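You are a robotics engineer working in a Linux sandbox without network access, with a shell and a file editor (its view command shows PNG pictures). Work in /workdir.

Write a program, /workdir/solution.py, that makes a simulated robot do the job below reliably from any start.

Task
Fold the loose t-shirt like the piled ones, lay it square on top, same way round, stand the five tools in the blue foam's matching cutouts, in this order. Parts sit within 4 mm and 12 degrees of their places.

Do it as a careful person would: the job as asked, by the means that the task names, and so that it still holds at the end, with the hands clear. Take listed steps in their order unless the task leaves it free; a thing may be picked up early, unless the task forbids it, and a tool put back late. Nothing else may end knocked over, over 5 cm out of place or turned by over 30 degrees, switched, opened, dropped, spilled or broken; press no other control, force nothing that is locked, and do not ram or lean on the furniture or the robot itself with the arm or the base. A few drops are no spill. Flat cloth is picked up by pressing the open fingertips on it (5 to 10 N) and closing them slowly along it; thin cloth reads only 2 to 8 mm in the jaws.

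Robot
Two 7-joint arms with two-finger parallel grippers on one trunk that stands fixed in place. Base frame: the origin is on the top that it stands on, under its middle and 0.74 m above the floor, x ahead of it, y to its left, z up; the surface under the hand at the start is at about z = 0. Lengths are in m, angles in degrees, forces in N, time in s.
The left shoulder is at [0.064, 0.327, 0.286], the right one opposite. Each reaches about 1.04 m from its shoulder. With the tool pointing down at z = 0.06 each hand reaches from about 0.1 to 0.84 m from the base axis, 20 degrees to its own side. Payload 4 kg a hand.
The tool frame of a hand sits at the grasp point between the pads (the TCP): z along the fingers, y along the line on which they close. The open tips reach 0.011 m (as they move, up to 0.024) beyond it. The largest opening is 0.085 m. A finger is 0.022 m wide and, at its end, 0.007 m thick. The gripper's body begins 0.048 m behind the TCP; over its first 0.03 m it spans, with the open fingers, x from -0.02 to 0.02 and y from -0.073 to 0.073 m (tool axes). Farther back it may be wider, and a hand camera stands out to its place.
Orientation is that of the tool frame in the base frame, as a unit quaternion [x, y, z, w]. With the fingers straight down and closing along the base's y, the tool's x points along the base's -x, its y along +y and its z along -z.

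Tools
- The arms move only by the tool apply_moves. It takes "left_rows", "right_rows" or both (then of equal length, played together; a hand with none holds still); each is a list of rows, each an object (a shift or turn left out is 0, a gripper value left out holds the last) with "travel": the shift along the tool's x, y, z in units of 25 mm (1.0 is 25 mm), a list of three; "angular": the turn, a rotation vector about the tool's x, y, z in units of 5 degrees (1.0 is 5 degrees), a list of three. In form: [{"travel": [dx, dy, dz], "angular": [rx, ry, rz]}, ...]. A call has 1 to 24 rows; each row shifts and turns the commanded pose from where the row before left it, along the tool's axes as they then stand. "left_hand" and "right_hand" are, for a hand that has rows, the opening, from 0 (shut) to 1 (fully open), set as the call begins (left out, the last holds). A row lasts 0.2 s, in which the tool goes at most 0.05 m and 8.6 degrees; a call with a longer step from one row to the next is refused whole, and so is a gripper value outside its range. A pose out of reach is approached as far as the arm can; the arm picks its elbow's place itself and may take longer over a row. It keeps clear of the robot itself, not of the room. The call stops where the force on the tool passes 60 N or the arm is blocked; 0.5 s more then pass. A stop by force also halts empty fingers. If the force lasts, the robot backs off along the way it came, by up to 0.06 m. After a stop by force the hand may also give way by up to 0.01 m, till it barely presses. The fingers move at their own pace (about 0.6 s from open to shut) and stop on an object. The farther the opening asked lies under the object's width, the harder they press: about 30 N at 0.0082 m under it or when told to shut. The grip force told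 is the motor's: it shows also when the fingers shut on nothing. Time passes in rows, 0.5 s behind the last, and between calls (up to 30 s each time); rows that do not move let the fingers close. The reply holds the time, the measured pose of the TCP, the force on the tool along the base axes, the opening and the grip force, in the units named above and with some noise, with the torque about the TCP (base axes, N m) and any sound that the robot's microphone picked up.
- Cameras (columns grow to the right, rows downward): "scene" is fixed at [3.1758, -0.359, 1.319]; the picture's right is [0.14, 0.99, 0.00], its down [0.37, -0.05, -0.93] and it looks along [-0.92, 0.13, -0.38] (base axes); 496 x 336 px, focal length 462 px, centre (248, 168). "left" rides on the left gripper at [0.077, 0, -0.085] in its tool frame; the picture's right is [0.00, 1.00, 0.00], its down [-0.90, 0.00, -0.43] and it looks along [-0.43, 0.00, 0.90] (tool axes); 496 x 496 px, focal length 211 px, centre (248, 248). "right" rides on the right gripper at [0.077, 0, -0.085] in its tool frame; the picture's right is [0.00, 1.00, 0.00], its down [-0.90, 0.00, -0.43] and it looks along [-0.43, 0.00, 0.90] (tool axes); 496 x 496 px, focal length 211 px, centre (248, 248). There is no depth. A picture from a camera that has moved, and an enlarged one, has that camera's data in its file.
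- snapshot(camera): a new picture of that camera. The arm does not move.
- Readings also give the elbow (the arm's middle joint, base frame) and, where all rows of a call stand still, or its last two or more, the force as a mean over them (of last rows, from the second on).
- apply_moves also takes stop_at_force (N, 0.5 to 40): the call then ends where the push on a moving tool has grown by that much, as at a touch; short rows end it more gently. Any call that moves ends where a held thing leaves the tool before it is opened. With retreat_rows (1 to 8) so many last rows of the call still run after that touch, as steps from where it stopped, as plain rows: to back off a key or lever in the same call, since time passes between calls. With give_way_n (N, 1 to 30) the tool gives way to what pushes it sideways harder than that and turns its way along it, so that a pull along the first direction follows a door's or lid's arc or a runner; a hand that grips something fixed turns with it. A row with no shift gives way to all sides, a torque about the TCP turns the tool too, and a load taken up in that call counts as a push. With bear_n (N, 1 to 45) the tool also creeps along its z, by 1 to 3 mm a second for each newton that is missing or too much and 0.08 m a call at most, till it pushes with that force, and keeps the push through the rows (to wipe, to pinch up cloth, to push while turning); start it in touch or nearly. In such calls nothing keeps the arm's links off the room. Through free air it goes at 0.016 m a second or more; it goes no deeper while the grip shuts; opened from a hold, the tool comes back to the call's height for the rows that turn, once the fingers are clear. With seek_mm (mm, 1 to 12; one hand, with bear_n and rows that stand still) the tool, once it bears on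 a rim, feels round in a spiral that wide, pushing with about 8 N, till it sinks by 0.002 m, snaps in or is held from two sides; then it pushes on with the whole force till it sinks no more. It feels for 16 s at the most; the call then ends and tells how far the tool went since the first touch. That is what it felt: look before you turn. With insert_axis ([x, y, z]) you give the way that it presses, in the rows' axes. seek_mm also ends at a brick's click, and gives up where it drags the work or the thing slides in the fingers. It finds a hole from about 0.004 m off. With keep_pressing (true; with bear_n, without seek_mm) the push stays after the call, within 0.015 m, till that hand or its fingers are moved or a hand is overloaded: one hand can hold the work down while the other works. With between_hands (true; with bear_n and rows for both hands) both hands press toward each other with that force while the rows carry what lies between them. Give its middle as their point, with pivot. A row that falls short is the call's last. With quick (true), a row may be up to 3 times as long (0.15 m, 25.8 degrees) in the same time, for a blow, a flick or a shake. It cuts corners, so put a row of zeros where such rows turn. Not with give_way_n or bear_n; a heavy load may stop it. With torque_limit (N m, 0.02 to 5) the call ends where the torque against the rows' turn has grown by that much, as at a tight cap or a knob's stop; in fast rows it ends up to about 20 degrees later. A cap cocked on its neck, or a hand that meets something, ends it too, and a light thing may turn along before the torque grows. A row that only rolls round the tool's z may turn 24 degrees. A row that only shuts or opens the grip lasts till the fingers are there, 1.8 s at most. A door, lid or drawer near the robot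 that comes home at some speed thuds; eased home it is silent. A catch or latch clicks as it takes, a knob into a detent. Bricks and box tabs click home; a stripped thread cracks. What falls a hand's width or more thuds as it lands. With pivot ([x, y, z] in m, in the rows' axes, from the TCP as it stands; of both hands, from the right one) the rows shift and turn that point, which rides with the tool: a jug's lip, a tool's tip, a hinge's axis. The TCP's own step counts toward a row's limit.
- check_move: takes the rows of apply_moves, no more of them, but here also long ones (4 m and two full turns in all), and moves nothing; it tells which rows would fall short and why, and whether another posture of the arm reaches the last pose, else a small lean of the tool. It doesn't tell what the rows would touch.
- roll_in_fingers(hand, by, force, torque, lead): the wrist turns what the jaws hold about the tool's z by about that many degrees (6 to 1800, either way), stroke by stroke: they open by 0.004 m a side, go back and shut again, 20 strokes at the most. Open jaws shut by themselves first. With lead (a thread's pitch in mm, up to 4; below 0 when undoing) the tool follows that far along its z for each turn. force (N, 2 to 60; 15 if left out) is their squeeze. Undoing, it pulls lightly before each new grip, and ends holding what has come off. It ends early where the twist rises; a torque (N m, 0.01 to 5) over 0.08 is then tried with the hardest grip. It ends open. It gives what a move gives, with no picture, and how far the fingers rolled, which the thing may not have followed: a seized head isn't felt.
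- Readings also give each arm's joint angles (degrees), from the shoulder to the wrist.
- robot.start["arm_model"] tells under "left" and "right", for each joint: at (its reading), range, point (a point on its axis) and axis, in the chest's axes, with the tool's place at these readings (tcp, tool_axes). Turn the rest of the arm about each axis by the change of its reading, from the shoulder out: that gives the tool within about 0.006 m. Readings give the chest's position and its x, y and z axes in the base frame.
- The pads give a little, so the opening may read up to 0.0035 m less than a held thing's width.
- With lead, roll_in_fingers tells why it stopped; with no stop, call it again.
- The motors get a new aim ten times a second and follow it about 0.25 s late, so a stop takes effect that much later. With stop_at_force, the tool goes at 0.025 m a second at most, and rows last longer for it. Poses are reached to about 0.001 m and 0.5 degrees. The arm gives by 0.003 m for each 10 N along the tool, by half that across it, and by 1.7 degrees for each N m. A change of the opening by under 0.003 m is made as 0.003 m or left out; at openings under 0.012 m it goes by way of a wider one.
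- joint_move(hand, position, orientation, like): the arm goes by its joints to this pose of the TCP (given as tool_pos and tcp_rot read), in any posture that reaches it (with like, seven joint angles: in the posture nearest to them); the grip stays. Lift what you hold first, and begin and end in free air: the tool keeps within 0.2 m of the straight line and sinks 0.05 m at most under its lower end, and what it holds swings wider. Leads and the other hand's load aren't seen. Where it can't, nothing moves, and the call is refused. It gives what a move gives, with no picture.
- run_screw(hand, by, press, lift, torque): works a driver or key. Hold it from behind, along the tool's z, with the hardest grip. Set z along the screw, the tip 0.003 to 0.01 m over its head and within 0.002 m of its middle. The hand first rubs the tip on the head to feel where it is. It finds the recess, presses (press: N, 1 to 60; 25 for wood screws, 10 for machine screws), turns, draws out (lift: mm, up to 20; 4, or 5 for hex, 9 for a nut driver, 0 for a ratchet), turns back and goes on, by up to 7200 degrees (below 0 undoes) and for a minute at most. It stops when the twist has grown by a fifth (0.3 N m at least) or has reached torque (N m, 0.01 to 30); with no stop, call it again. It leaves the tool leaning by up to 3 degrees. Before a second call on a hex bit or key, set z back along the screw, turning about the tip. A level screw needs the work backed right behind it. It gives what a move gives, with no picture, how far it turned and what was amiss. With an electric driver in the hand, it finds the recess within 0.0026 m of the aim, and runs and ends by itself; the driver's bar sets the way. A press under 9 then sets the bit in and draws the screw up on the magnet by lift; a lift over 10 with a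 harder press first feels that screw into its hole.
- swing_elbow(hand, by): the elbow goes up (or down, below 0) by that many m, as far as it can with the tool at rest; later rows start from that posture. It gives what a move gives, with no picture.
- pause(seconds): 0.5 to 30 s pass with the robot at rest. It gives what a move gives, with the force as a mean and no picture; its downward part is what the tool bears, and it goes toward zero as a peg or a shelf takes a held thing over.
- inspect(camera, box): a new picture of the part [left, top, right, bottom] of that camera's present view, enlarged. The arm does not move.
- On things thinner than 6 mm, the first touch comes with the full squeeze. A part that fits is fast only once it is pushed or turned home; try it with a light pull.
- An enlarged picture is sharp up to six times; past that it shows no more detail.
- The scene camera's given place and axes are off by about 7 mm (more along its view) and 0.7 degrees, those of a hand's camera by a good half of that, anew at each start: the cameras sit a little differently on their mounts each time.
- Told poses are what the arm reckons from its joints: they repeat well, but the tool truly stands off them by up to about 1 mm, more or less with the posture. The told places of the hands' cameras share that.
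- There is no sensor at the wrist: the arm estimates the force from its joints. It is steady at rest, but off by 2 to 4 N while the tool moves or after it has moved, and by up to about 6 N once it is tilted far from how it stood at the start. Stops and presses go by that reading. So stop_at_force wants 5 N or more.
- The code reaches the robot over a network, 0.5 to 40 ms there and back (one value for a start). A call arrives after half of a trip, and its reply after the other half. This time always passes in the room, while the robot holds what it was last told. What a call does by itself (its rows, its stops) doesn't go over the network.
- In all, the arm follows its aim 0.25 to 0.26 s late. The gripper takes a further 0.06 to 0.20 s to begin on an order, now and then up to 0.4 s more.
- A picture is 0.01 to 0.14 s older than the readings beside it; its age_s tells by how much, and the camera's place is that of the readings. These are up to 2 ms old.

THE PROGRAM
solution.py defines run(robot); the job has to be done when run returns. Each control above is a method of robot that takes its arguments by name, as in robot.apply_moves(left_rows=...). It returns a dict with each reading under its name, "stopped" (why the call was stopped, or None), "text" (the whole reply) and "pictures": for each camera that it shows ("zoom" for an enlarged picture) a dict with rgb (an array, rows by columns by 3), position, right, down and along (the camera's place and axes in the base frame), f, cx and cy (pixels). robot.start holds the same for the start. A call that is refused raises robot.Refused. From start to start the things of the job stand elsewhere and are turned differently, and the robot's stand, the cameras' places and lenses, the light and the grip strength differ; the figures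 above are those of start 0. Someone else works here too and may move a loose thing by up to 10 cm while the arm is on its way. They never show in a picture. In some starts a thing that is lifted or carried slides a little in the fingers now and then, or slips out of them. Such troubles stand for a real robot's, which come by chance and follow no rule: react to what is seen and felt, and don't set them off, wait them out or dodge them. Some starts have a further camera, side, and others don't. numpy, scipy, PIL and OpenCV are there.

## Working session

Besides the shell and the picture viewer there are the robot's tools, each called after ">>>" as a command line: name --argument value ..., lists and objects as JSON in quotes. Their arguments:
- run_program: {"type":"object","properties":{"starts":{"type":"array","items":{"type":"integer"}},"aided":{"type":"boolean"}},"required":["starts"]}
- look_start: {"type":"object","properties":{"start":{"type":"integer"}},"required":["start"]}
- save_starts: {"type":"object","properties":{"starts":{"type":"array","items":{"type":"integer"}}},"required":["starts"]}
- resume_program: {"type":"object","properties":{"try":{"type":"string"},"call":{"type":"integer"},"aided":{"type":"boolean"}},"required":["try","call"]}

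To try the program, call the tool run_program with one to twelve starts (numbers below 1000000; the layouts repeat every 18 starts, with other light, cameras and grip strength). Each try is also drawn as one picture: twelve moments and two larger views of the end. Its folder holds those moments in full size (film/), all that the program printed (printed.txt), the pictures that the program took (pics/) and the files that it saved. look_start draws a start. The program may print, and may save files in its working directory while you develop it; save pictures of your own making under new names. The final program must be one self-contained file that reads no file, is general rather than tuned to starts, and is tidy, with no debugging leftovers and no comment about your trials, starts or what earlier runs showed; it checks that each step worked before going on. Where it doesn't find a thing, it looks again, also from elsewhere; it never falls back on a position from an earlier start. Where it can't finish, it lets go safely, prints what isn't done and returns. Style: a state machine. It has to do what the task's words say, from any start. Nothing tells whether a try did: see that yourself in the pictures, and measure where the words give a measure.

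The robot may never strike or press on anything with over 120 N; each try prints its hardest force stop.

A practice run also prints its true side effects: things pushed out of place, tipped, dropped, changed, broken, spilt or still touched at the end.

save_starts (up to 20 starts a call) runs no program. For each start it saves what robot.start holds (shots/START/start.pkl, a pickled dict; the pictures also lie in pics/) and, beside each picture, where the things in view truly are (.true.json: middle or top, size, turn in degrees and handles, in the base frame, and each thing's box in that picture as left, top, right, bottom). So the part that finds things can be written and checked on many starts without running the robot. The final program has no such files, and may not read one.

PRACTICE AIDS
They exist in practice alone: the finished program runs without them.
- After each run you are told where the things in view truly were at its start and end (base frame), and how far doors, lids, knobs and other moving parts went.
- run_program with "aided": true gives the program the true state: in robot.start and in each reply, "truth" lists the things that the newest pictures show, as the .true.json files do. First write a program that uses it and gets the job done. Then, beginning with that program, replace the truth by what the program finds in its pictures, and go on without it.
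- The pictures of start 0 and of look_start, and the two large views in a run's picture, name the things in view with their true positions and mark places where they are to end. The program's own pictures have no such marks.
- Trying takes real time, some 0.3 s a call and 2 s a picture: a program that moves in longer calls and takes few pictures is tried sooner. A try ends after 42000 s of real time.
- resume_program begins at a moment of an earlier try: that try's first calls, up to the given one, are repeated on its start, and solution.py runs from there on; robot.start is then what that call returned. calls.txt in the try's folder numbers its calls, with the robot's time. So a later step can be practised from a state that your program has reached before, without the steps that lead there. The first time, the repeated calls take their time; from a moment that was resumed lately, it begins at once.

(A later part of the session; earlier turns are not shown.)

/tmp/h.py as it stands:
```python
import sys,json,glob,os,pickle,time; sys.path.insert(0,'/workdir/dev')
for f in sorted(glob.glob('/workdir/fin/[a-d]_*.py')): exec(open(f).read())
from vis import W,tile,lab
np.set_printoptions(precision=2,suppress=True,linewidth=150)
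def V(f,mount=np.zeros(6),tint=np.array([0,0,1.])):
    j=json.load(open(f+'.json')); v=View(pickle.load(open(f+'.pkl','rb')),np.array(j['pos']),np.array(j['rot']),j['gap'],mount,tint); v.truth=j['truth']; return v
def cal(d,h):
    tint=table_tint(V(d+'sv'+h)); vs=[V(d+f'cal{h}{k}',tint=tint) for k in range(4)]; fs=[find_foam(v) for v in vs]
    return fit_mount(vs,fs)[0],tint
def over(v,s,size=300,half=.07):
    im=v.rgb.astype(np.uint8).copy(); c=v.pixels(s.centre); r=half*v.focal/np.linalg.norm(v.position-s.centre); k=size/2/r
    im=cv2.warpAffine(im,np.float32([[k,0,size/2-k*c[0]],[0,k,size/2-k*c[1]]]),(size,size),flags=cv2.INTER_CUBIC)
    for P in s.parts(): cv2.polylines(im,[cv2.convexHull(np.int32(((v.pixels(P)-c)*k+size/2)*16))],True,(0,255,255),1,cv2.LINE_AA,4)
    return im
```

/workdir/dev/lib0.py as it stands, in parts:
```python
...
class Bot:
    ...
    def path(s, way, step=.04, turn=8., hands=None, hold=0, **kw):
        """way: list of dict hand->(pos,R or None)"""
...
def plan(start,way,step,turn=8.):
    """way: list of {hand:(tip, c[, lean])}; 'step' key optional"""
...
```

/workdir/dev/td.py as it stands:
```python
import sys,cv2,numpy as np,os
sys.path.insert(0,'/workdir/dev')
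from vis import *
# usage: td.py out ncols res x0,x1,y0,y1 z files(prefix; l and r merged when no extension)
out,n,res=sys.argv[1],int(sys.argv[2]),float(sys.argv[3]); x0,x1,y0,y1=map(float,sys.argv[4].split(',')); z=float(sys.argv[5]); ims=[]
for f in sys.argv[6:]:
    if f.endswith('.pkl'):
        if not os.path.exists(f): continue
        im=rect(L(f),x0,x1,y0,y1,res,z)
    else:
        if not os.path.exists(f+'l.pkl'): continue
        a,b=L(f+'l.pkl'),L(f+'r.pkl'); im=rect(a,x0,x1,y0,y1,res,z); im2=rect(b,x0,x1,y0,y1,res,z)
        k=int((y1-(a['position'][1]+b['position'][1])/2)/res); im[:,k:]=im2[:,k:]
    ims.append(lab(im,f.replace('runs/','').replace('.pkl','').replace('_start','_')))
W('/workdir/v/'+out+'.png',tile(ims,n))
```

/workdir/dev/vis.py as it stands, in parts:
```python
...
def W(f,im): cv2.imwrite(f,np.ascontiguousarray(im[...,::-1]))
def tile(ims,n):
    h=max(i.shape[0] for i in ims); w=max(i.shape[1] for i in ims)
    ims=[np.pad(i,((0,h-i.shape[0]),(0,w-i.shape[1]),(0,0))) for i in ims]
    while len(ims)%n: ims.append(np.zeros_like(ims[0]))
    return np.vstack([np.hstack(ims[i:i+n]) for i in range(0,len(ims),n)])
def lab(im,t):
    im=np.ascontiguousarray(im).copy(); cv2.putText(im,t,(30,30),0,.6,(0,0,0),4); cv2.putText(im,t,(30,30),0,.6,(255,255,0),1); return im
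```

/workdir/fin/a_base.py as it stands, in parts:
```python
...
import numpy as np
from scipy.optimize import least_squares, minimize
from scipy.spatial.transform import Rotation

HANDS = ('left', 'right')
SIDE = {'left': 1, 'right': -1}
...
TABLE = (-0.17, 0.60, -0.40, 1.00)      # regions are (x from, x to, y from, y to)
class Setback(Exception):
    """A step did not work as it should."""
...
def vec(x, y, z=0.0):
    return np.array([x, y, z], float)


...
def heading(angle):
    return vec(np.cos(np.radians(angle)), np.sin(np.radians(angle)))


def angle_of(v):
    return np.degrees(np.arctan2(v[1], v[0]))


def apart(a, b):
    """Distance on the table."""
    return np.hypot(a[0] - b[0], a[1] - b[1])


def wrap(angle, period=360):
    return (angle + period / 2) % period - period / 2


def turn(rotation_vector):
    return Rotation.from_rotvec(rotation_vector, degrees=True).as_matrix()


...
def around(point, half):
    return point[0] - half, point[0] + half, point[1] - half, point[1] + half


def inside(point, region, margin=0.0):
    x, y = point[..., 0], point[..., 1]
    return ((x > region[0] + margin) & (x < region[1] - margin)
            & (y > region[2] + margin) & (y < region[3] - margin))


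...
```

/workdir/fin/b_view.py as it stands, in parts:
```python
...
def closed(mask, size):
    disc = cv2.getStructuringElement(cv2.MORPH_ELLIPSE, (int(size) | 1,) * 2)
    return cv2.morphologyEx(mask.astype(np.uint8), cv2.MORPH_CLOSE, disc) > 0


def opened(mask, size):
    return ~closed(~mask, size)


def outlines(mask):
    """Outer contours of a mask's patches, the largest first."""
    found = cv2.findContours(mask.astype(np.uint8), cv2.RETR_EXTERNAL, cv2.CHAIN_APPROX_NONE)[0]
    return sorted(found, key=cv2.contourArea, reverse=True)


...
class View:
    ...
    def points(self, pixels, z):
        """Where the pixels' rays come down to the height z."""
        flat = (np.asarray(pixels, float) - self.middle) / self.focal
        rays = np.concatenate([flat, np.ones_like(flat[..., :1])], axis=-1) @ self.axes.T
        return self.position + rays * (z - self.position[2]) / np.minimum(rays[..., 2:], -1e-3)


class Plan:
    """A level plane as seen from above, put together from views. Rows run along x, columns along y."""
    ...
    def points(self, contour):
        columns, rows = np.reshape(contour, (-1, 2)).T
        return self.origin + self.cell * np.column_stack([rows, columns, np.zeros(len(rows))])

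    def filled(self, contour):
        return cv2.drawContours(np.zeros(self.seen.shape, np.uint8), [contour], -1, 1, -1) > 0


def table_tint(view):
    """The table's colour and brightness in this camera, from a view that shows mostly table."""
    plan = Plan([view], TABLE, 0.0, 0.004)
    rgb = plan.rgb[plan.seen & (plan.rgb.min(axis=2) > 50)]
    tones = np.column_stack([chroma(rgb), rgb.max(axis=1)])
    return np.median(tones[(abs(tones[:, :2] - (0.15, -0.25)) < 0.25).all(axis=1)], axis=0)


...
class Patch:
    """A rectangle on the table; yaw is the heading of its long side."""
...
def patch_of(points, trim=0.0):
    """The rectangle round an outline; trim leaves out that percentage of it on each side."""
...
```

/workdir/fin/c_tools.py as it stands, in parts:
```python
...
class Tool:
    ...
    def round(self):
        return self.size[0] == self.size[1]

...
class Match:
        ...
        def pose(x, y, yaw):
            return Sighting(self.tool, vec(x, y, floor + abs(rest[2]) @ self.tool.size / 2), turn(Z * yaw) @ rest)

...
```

View /workdir/v/a.png

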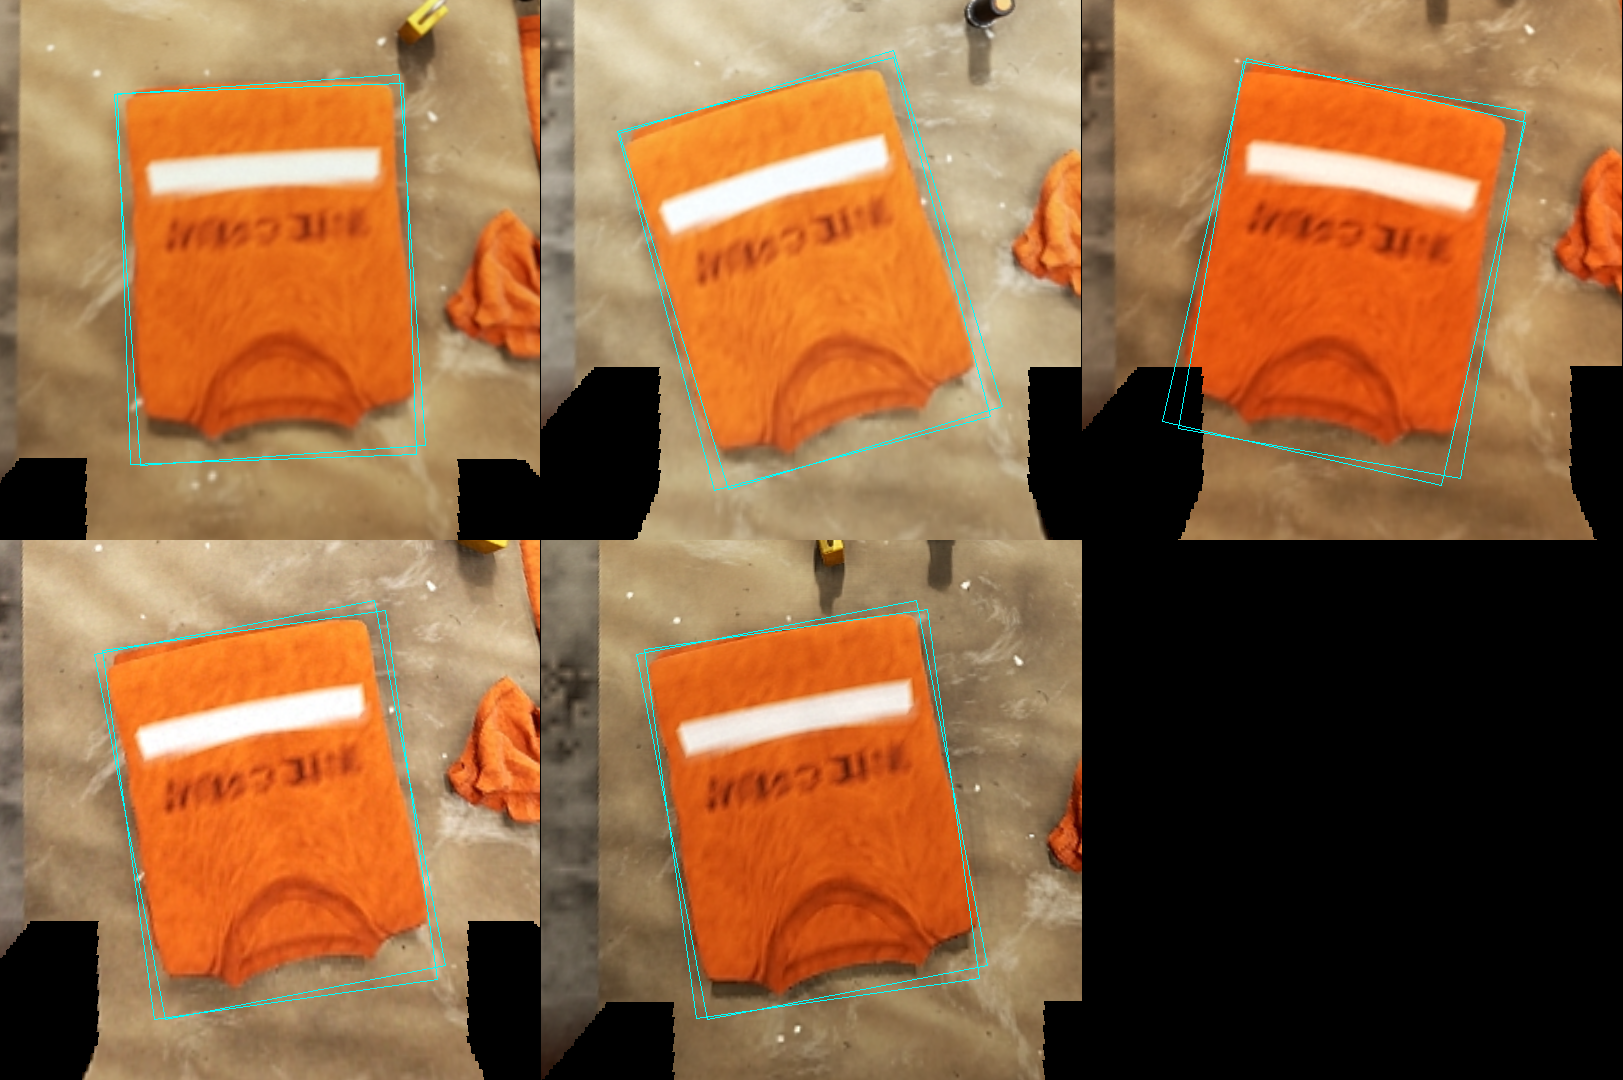

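```bash
cd /workdir; cat > fin/d_cloth.py <<'E'
# ------------------------------------------------------------------------------------- cloth

# The top edge of a flat shirt: distance from its middle line, and from the collar's tips downward.
NECKLINE = np.array([[0, 0.015], [0.04, 0.011], [0.073, 0], [0.085, 0.018], [0.198, 0.057], [0.3, 0.092]])
FOLDED_LENGTH, FOLDED_WIDTH, PILE_TOP = 0.372, 0.286, 0.039
STRIPE_ON_PILE = 0.093      # from the pile's middle toward its folded end


class Cloth:
    """The patch of cloth that lies nearest to a place."""

    def __init__(self, views, place, z, half=0.42):
        self.plan = plan = Plan(views, around(place, half), z)
        mask = closed(opened(plan.mask('cloth', 'red') & inside(plan.grid, TABLE, -0.06), 3), 5)
        patches = [c for c in outlines(mask) if cv2.contourArea(c) * plan.cell ** 2 > 0.02]
        if not patches:
            raise Setback('no shirt seen')
        pixel = tuple((place - plan.origin)[1::-1] / plan.cell)
        contour = max(patches, key=lambda c: cv2.pointPolygonTest(c, pixel, True))
        self.mask = plan.filled(contour)
        self.outline = plan.points(contour) * (1, 1, 0)

    def covers(self, points):
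        cells = np.round((points - self.plan.origin)[..., :2] / self.plan.cell).astype(int)
        rows, columns = np.moveaxis(np.clip(cells, 0, np.array(self.mask.shape) - 1), -1, 0)
        return self.mask[rows, columns]

    def span(self, point, direction):
        """From where to where the cloth reaches along a line through the point."""
        steps = np.arange(-0.5, 0.5, self.plan.cell)
        across = np.outer(np.linspace(-0.008, 0.008, 5), np.cross(Z, direction))
        covered = steps[self.covers(point + steps[:, None, None] * direction + across).mean(axis=1) > 0.5]
        if not len(covered):
            raise Setback('no cloth where it should be')
        return covered[0], covered[-1]

    def roughness(self, point, radius=0.04):
        """How much the shading varies near the point: folds show in it."""
        near = opened(self.mask, 5) & (np.linalg.norm((self.plan.grid - point)[..., :2], axis=2) < radius)
        light = self.plan.rgb[near & ~closed(~self.mask, 1) | near][:, 1]
        return light.std() / light.mean()

    def hem_corners(self):
        """The two corners at the far edge, by the hand that takes them."""
        along = 0.0
        for _ in range(2):
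            corners = {hand: self.outline[np.argmax(self.outline @ heading(along + 45 * SIDE[hand]))] for hand in HANDS}
            along = angle_of(corners['left'] - corners['right']) - 90
        return corners

    def collar(self):
        """The point between the collar's tips, the heading from there down the shirt, and the misfit."""
        across = np.linspace(-0.16, 0.16, 65)
        template = np.column_stack([np.interp(abs(across), *NECKLINE.T), across, 0 * across])
        edges = cKDTree(self.outline)

        def misfit(pose):
            return edges.query(vec(*pose[:2]) + template @ turn(Z * pose[2]).T)[0]

        middle = self.outline[:, 1].min() / 2 + self.outline[:, 1].max() / 2
        guesses = [(self.span(vec(0.4, y), X)[0] + 0.4 - NECKLINE[0, 1], y, yaw)
                   for y in middle + np.arange(-0.08, 0.081, 0.01) for yaw in range(-16, 17, 4)]
        best = min(guesses, key=lambda pose: np.minimum(misfit(pose), 0.01).sum())
        fit = least_squares(misfit, best, x_scale=(0.01, 0.01, 3), diff_step=0.002, loss='soft_l1', f_scale=0.003)
        return vec(*fit.x[:2]), fit.x[2], misfit(fit.x).mean()

    def stripes(self):
        """The white chest stripes that lie flat."""
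        found = []
        for contour in outlines(opened(self.plan.mask('white') & self.mask, 7)):
            stripe = patch_of(self.plan.points(contour), 2)
            if 0.19 < stripe.length < 0.26 and 0.02 < stripe.width < 0.055:
                found.append(stripe)
        return found


def find_pile(views, place, stripe_at=(STRIPE_ON_PILE, 0.0, 0.0), z=PILE_TOP):
    """The pile, with yaw from collar to fold, or None. stripe_at is the top stripe's pose on it."""
    cloth = Cloth(views, place, z)
    unit = np.array([[x, y, 0] for x in np.linspace(-1, 1, 15) for y in np.linspace(-1, 1, 15)])
    half = vec(FOLDED_LENGTH, FOLDED_WIDTH) / 2
    core, border = unit * (half - (0.035, 0.025, 0)), unit[abs(unit).max(axis=1) == 1] * (half + (0.04, 0.04, 0))

    def merit(pile):
        axes = turn(Z * pile.yaw).T
        return cloth.covers(pile.centre + core @ axes).mean() - cloth.covers(pile.centre + border @ axes).mean() / 2

    piles = []
    for stripe in cloth.stripes():
        for yaw in wrap(stripe.yaw + np.array([90, -90]) - stripe_at[2]):
            centre = stripe.centre - turn(Z * yaw) @ vec(*stripe_at[:2])
            piles.append(Patch(centre, yaw, FOLDED_LENGTH, FOLDED_WIDTH))
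    return max((pile for pile in piles if merit(pile) > 0.7), key=merit, default=None)


E
sed -i 's/^from scipy.spatial.transform import Rotation/from scipy.spatial import cKDTree\nfrom scipy.spatial.transform import Rotation/' fin/a_base.py
cat > /tmp/t6.py <<'E'
exec(open('/tmp/h.py').read())
def pair(d,n): return [V(d+n+h,tint=table_tint(V(d+'i'+h))) for h in 'lr' if os.path.exists(d+n+h+'.json')]
def pic(c,pts=(),lines=(),crop=None):
    im=c.plan.rgb.astype(np.uint8).copy(); px=lambda p:np.int32((np.asarray(p)-c.plan.origin)[...,1::-1]/c.plan.cell)
    cv2.polylines(im,[px(c.outline)],True,(0,0,255),1)
    for p in pts: cv2.circle(im,tuple(map(int,px(p))),5,(0,255,255),2)
    for l in lines: cv2.polylines(im,[px(l)],False,(0,255,255),2)
    im=im[::-1,::-1]; return cv2.resize(im[170:680,100:740],None,fx=.6,fy=.6,interpolation=cv2.INTER_AREA)
def neck(p,a):
    y=np.linspace(-.19,.19,80); return p+np.column_stack([np.interp(abs(y),*NECKLINE.T),y,0*y])@turn(Z*a).T
if __name__=='__main__':
  ims=[]
  for s in (0,1,3,4,7,9,13,14,43,187):
    d=f'runs/013_start{s}/'; vs=pair(d,'s0'); c=Cloth(vs,vec(.4,.27),.005); k=c.hem_corners(); T=[x for x in vs[0].truth+vs[1].truth if x['name']=='crew t-shirt'][0]
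    print(s,'hem',(k['right']-T['own_corners'][0])*1000,(k['left']-T['own_corners'][1])*1000,[round(c.roughness(k[h]),3) for h in HANDS],end=' ')
    if s in (1,13,43,9): ims.append(pic(c,k.values()))
    vs=pair(d,'s1'); c=Cloth(vs,vec(.4,0),.003); t0=time.time(); p,a,e=c.collar(); T=[x for x in vs[0].truth+vs[1].truth if x['name']=='crew t-shirt'][0]
    print('collar',p*1000,round(a,1),round(e*1000,1),T['neck'],round(time.time()-t0,1))
    ims.append(lab(pic(c,[p],[neck(p,a)]),str(s)))
  W('v/a.png',tile(ims,4))
E
python3 /tmp/t6.py
```

```text
0 hem [ 4.  7. -2.] [ 2. -3. -2.] [np.float32(0.099), np.float32(0.281)] collar [258.22  36.02   0.  ] -3.1 2.6 [0.278, 0.03, 0.002] 0.1
1 hem [ 8. -1. -2.] [-6.  4. -2.] [np.float32(0.098), np.float32(0.256)] collar [259.94  20.07   0.  ] 0.3 3.0 [0.28, 0.016, 0.002] 0.1
3 hem [ 7.  3. -2.] [ 2. -1. -2.] [np.float32(0.1), np.float32(0.292)] collar [274.02  -6.01   0.  ] 3.7 1.9 [0.291, -0.004, 0.002] 0.1
4 hem [17. -3. -2.] [-3. -2. -2.] [np.float32(0.115), np.float32(0.246)] collar [274.22   3.01   0.  ] 3.8 3.2 [0.29, 0.005, 0.002] 0.1
7 hem [ 7. -2. -2.] [ 0.  5. -2.] [np.float32(0.111), np.float32(0.265)] collar [256.73  31.38   0.  ] -0.9 3.9 [0.275, 0.03, 0.002] 0.1
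9 hem [ 5. -2. -2.] [ 2.  4. -2.] [np.float32(0.107), np.float32(0.309)] collar [260.79  35.03   0.  ] -4.0 4.9 [0.28, 0.03, 0.002] 0.1
13 hem [12.  1. -2.] [-6. -2. -2.] [np.float32(0.116), np.float32(0.268)] collar [261.8   24.51   0.  ] 0.8 2.8 [0.279, 0.024, 0.002] 0.1
14 hem [ 5. -2. -2.] [-1. -4. -2.] [np.float32(0.144), np.float32(0.314)] collar [271.51 -10.01   0.  ] 1.4 1.7 [0.296, -0.006, 0.002] 0.1
43 hem [11. -5. -2.] [-4.  7. -2.] [np.float32(0.094), np.float32(0.279)] collar [261.03  24.69   0.  ] 0.6 3.6 [0.28, 0.016, 0.002] 0.1
187 hem [11. -8. -2.] [ 0. -2. -2.] [np.float32(0.099), np.float32(0.278)] collar [264.02  16.21   0.  ] -0.1 3.7 [0.28, 0.016, 0.002] 0.1
```

View /workdir/v/a.png

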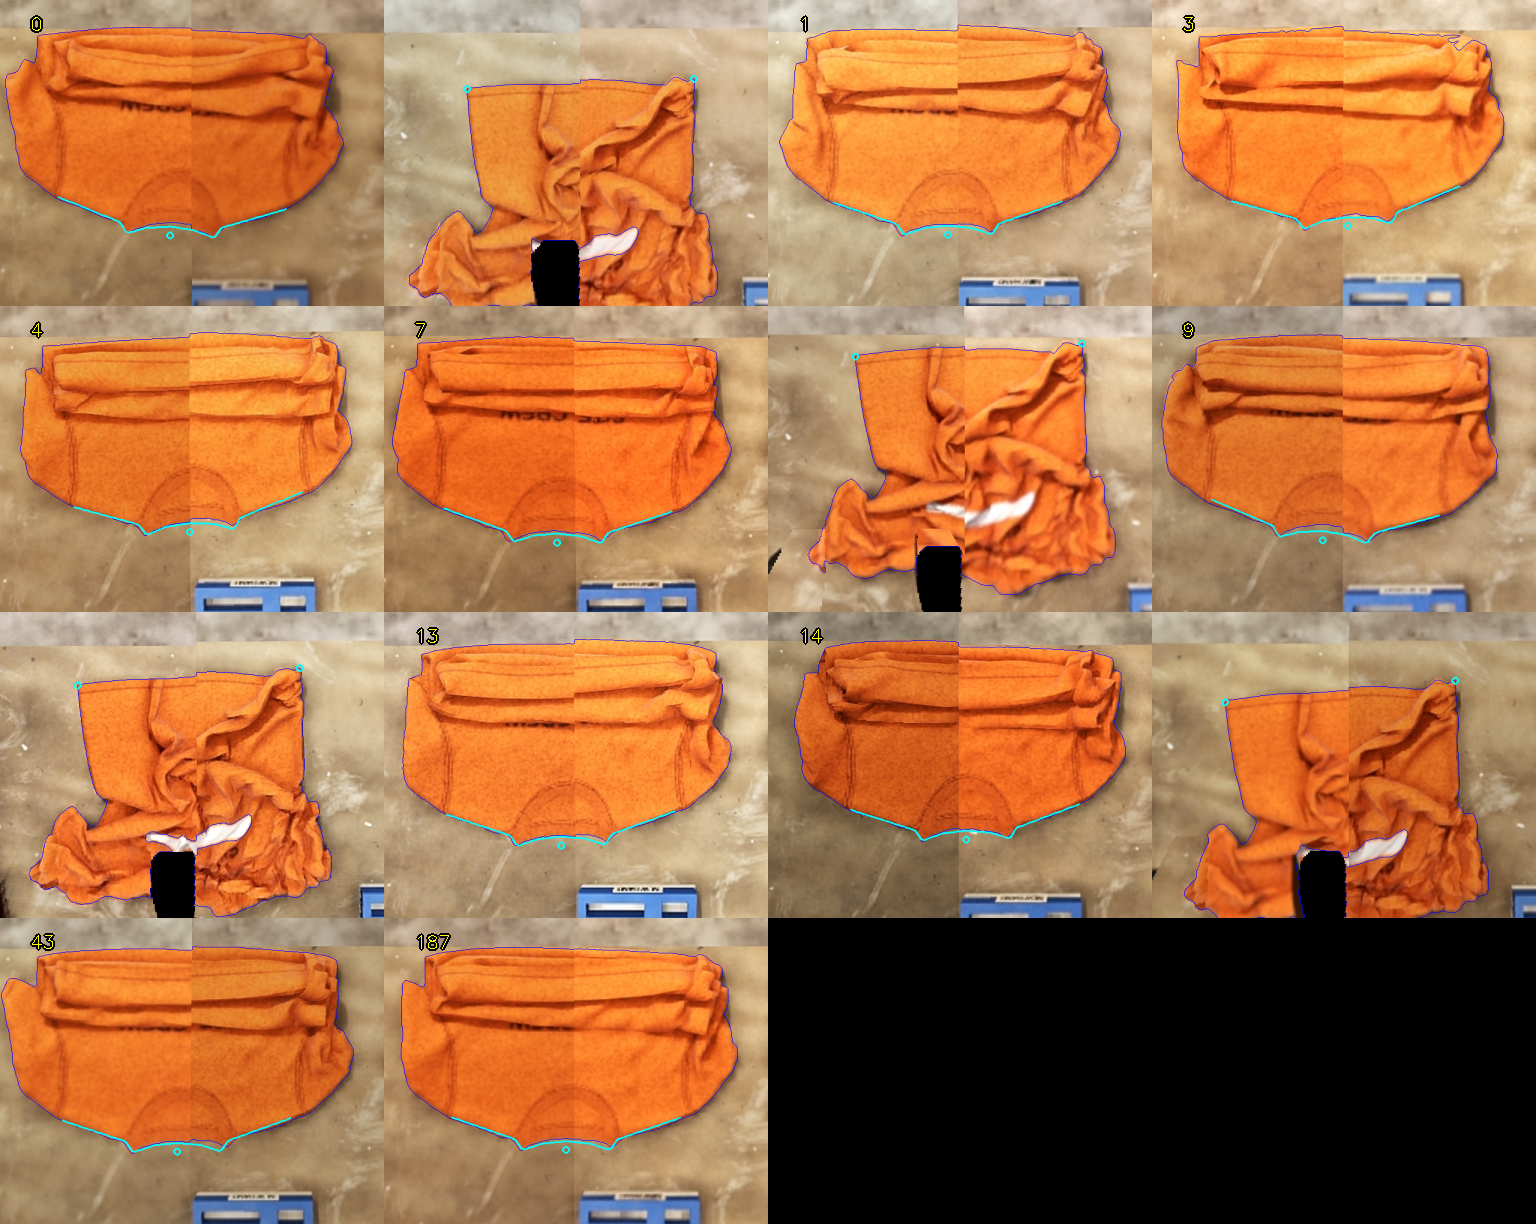

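```bash
cd /workdir; cat > /tmp/t7.py <<'E'
exec(open('/tmp/t6.py').read().split("if __name__")[0])
prof=[]; ys=np.arange(0,.26,.005)
for s in (0,1,3,4,7,9,13,14,43,187):
    d=f'runs/013_start{s}/'
    for v in pair(d,'s1'):
        c=Cloth([v],vec(.4,0),.003); p,a,e=c.collar()
        for sg in (1,-1):
            if sg*v.position[1]>0: prof.append([c.span(p+sg*y*heading(a+90),heading(a))[0] for y in ys])
print(np.column_stack([ys,np.median(prof,0),np.std(prof,0)]).T*1000)
ims=[]
for s in (7,13,14):
    d=f'runs/013_start{s}/'; vs=pair(d,'s2'); c=Cloth(vs,vec(.4,0),.008); p,a,e=c.collar(); S=c.stripes()
    print(s,p*1000,round(a,1),round(e*1000,1),[(x.centre*1000,round(wrap(x.yaw-90,180),1),round(x.length*1000),round(x.width*1000),'axis',round(angle_of(x.centre-p),1),round(apart(x.centre,p),3)) for x in S])
    u=(S[0].centre-p); u/=np.linalg.norm(u); n=np.cross(Z,u)
    print('   fold',[round(c.span(p+n*y,u)[1],3) for y in (-.2,-.14,-.117,0,.117,.14,.2)],'near',[round(c.span(p+n*y,u)[0],3) for y in (-.2,-.14,-.117,0,.117,.14,.2)])
    ims.append(lab(pic(c,[p,S[0].centre],[neck(p,a),[p-n*.117,p-n*.117+u*.4]]),str(s)))
    vs=pair(d,'m2'); c=Cloth(vs,vec(.4,0),.003); ims.append(pic(c))
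    for n in ('pa0','pa1','pa2','pa3','pa4','pb0','pb1','pb2'):
        if not os.path.exists(d+n+'.json'): continue
        v=V(d+n,tint=table_tint(V(d+'il'))); T=sorted([x for x in v.truth if 'folded' in x['name']],key=lambda x:-x['centre'][2])[0]
        f=find_pile([v],vec(*T['centre']),z=.039 if n[1]=='a' else .065)
        print('  ',n,f and ((f.centre-T['centre'])[:2]*1000,round(wrap(f.yaw-T['yaw']+90),1)))
        if n=='pb0': c=Cloth([v],vec(.4,.47),.05); ims.append(pic(c))
W('v/a.png',tile(ims,3))
E
python3 /tmp/t7.py
```

```text
[[  0.     5.    10.    15.    20.    25.    30.    35.    40.    45.    50.    55.    60.    65.    70.    75.    80.    85.    90.    95.   100.
  105.   110.   115.   120.   125.   130.   135.   140.   145.   150.   155.   160.   165.   170.   175.   180.   185.   190.   195.   200.   205.
  210.   215.   220.   225.   230.   235.   240.   245.   250.   255.  ]
 [ 18.    18.    18.    18.    17.    17.    16.    15.    14.    13.    12.5   11.5    9.5    6.5    5.     4.5    7.    12.    16.    20.    21.
   22.    23.5   25.    27.    29.    30.    32.    33.5   34.5   37.    39.5   41.    42.    44.    46.    47.    49.    52.    54.    56.    57.5
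   61.    64.    68.5   73.    77.    81.    85.    89.    93.    98.5 ]
 [  0.97   1.     0.74   0.81   1.01   0.97   0.91   1.07   1.35   1.98   2.52   2.7    2.7    3.14   2.52   2.02   2.33   3.04   2.76   1.71   1.12
    1.36   1.58   1.34   1.04   0.91   0.99   1.47   1.85   2.07   2.09   1.91   1.66   1.49   1.63   1.39   1.31   1.37   1.35   1.63   1.91   2.59
    3.12   3.45   3.39   3.3    2.99   2.85   2.84   2.99   3.52   4.08]]
7 [235.59  24.37   0.  ] -5.4 4.2 []Traceback (most recent call last):
  File "/tmp/t7.py", line 14, in <module>
    u=(S[0].centre-p); u/=np.linalg.norm(u); n=np.cross(Z,u)
       ~^^^
IndexError: list index out of range
```

View /workdir/v/a.png

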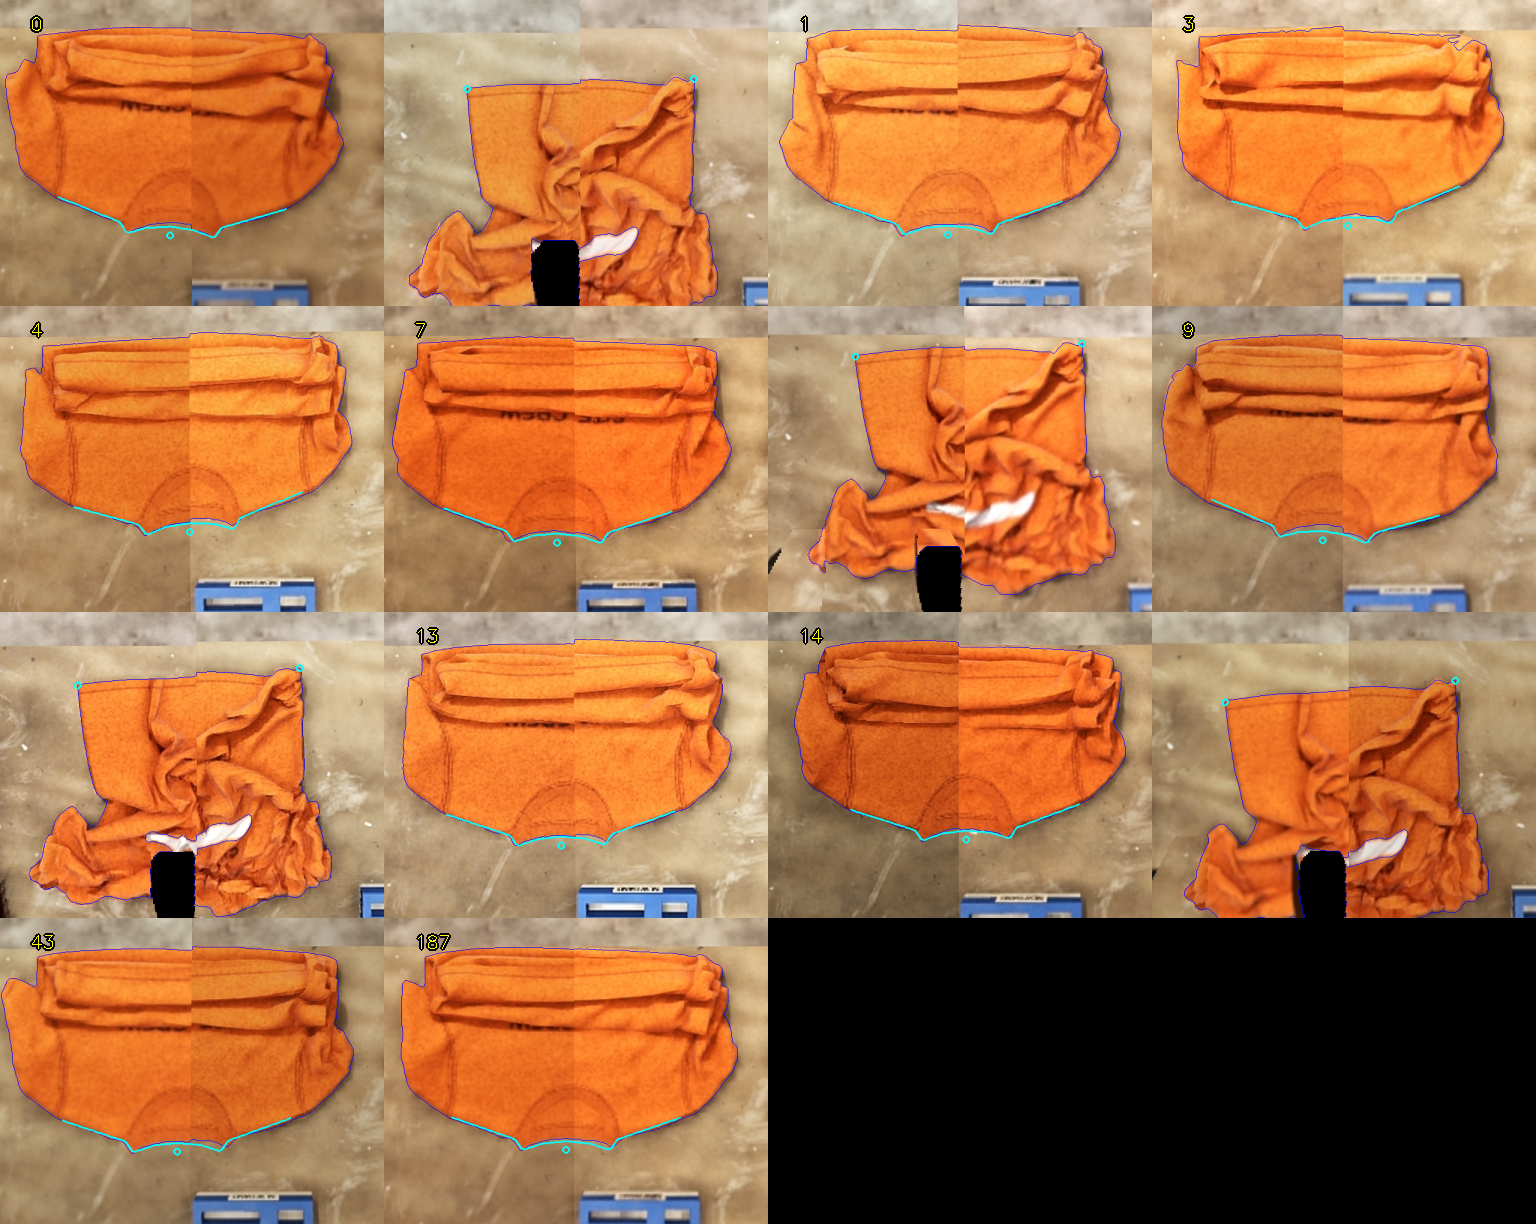

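```bash
cd /workdir; python3 - <<'E'
s=open('fin/d_cloth.py').read()
a=s.index('    def collar(self)'); b=s.index('def find_pile')
s=s[:a]+'''    def collar(self):
        """The point between the collar's tips, the heading from there down the shirt, and the misfit."""
        across = np.linspace(-0.16, 0.16, 81)
        template = np.column_stack([np.interp(abs(across), *NECKLINE.T), across, 0 * across])
        depth = self.plan.cell * (distance_transform_edt(self.mask) - distance_transform_edt(~self.mask))

        def misfit(pose):
            points = vec(*pose[:2]) + template @ turn(Z * pose[2]).T
            return map_coordinates(depth, (points - self.plan.origin).T[:2] / self.plan.cell, order=1, mode='nearest')

        middle = self.plan.grid[self.mask].mean(axis=0) * (1, 1, 0)
        near_edge = [middle + y * Y + self.span(middle + y * Y, X)[0] * X for y in np.arange(-0.08, 0.081, 0.01)]
        guesses = [(x - NECKLINE[0, 1], y, yaw) for x, y, _ in near_edge for yaw in range(-16, 17, 4)]
        best = min(guesses, key=lambda pose: np.minimum(abs(misfit(pose)), 0.01).sum())
        pose = least_squares(misfit, best, x_scale=(0.01, 0.01, 3), loss='soft_l1', f_scale=0.003).x
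        return vec(*pose[:2]), pose[2], abs(misfit(pose)).mean()

    def stripes(self):
        """The white chest stripes that lie flat."""
        white = self.mask & ~self.plan.mask('cloth', 'red') & (self.plan.tones[..., 1] > 0)
        stripes = [patch_of(self.plan.points(contour), 2) for contour in outlines(opened(white, 7))]
        return [stripe for stripe in stripes if 0.19 < stripe.length < 0.26 and 0.02 < stripe.width < 0.055]


'''+s[b:]
s=s.replace('''        light = self.plan.rgb[near & ~closed(~self.mask, 1) | near][:, 1]''','''        light = self.plan.rgb[near][:, 1]''')
s=s.replace("NECKLINE = np.array([[0, 0.015], [0.04, 0.011], [0.073, 0], [0.085, 0.018], [0.198, 0.057], [0.3, 0.092]])","NECKLINE = np.array([[0, 0.016], [0.04, 0.012], [0.074, 0], [0.093, 0.017], [0.13, 0.027], [0.205, 0.055]])")
open('fin/d_cloth.py','w').write(s)
s=open('fin/a_base.py').read().replace("from scipy.spatial import cKDTree\n","").replace("from scipy.optimize","from scipy.ndimage import distance_transform_edt, map_coordinates\nfrom scipy.optimize")
open('fin/a_base.py','w').write(s)
E
python3 /tmp/t7.py
```

```text
[[  0.     5.    10.    15.    20.    25.    30.    35.    40.    45.    50.    55.    60.    65.    70.    75.    80.    85.    90.    95.   100.
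  105.   110.   115.   120.   125.   130.   135.   140.   145.   150.   155.   160.   165.   170.   175.   180.   185.   190.   195.   200.   205.
  210.   215.   220.   225.   230.   235.   240.   245.   250.   255.  ]
 [ 16.    16.    16.    16.    15.    14.    13.    13.    12.    11.    10.     8.     6.     4.     2.     1.5    5.    10.    15.    18.    19.5
   20.5   21.5   22.5   24.5   26.    28.    29.    31.5   33.5   34.5   36.5   39.    40.5   42.    43.    45.    47.    49.    51.    53.    56.
   58.5   62.    66.    70.    74.5   78.    82.    87.    91.    96.  ]
 [  0.67   0.67   0.56   0.59   0.83   0.83   0.79   0.8    0.85   1.11   1.17   1.47   1.24   1.26   1.89   2.06   3.35   2.8    1.75   1.05   1.02
    1.52   1.5    1.52   1.03   0.94   1.09   1.39   1.6    1.76   1.88   1.74   1.72   1.64   1.62   1.72   1.6    1.63   1.58   1.75   1.99   2.41
    2.72   2.69   2.66   2.6    2.52   2.58   2.49   3.08   3.73   4.8 ]]
7 [240.82 -96.69   0.  ] 8.8 4.0 []Traceback (most recent call last):
  File "/tmp/t7.py", line 14, in <module>
    u=(S[0].centre-p); u/=np.linalg.norm(u); n=np.cross(Z,u)
       ~^^^
IndexError: list index out of range
```

View /workdir/v/a.png

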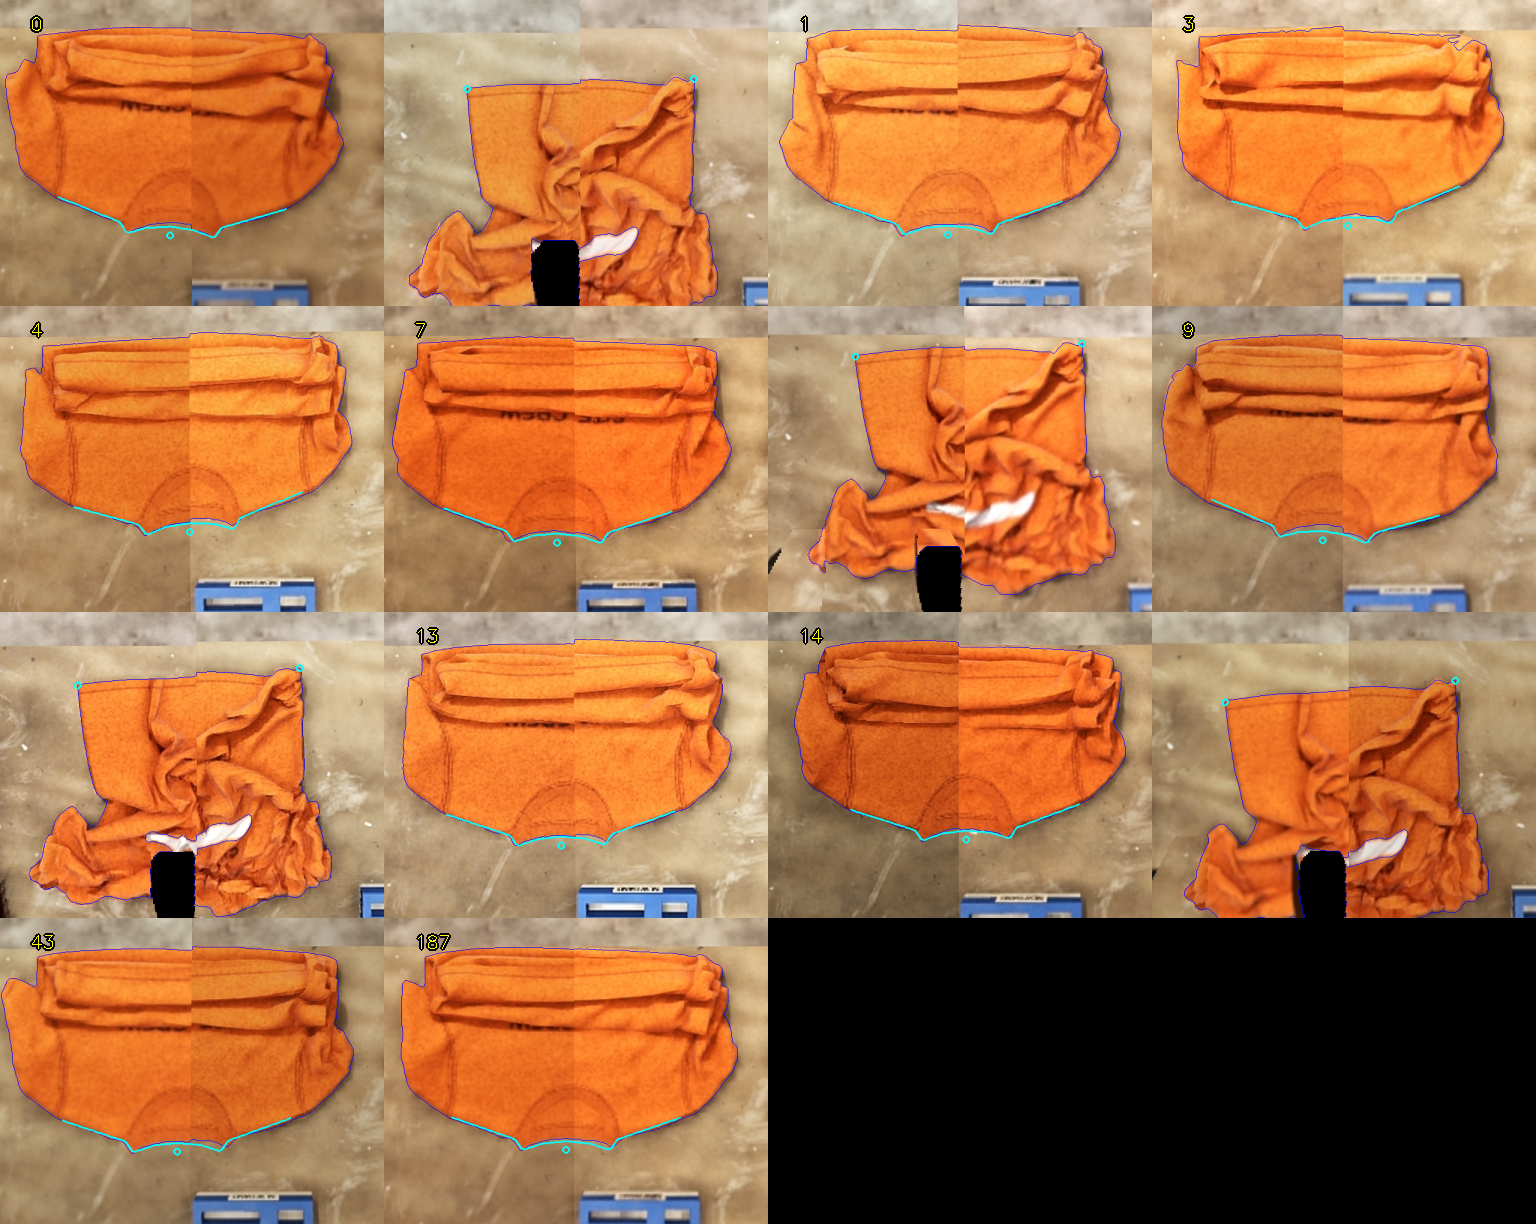

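```bash
cd /workdir; python3 - <<'E'
s=open('/tmp/t7.py').read()
a=s.index('prof=[]'); b=s.index('ims=[]\nfor s in (7')
s=s[:a]+s[b:]
s=s.replace("    u=(S[0].centre-p)","    S=S or [Patch(p+.27*heading(a),0,0,0)]\n    u=(S[0].centre-p)")
open('/tmp/t7.py','w').write(s)
E
rm v/a.png; python3 /tmp/t7.py
```

```text
7 [240.82 -96.69   0.  ] 8.8 4.0 []Traceback (most recent call last):
  File "/tmp/t7.py", line 8, in <module>
    print('   fold',[round(c.span(p+n*y,u)[1],3) for y in (-.2,-.14,-.117,0,.117,.14,.2)],'near',[round(c.span(p+n*y,u)[0],3) for y in (-.2,-.14,-.117,0,.117,.14,.2)])
                           ~~~~~~^^^^^^^^^
  File "<string>", line 34, in span
Setback: no cloth where it should be
```

View /workdir/v/a.png

```text
The path /workdir/v/a.png does not exist. Please provide a valid path.
```

```bash
cd /workdir; python3 dev/td.py a 3 0.0013 0.15,0.68,-0.35,0.35 0.008 runs/013_start7/s2 runs/013_start13/s2 runs/013_start14/s2 runs/013_start7/m2 runs/013_start13/m2 runs/013_start14/m2
```

```text
(no output)
```

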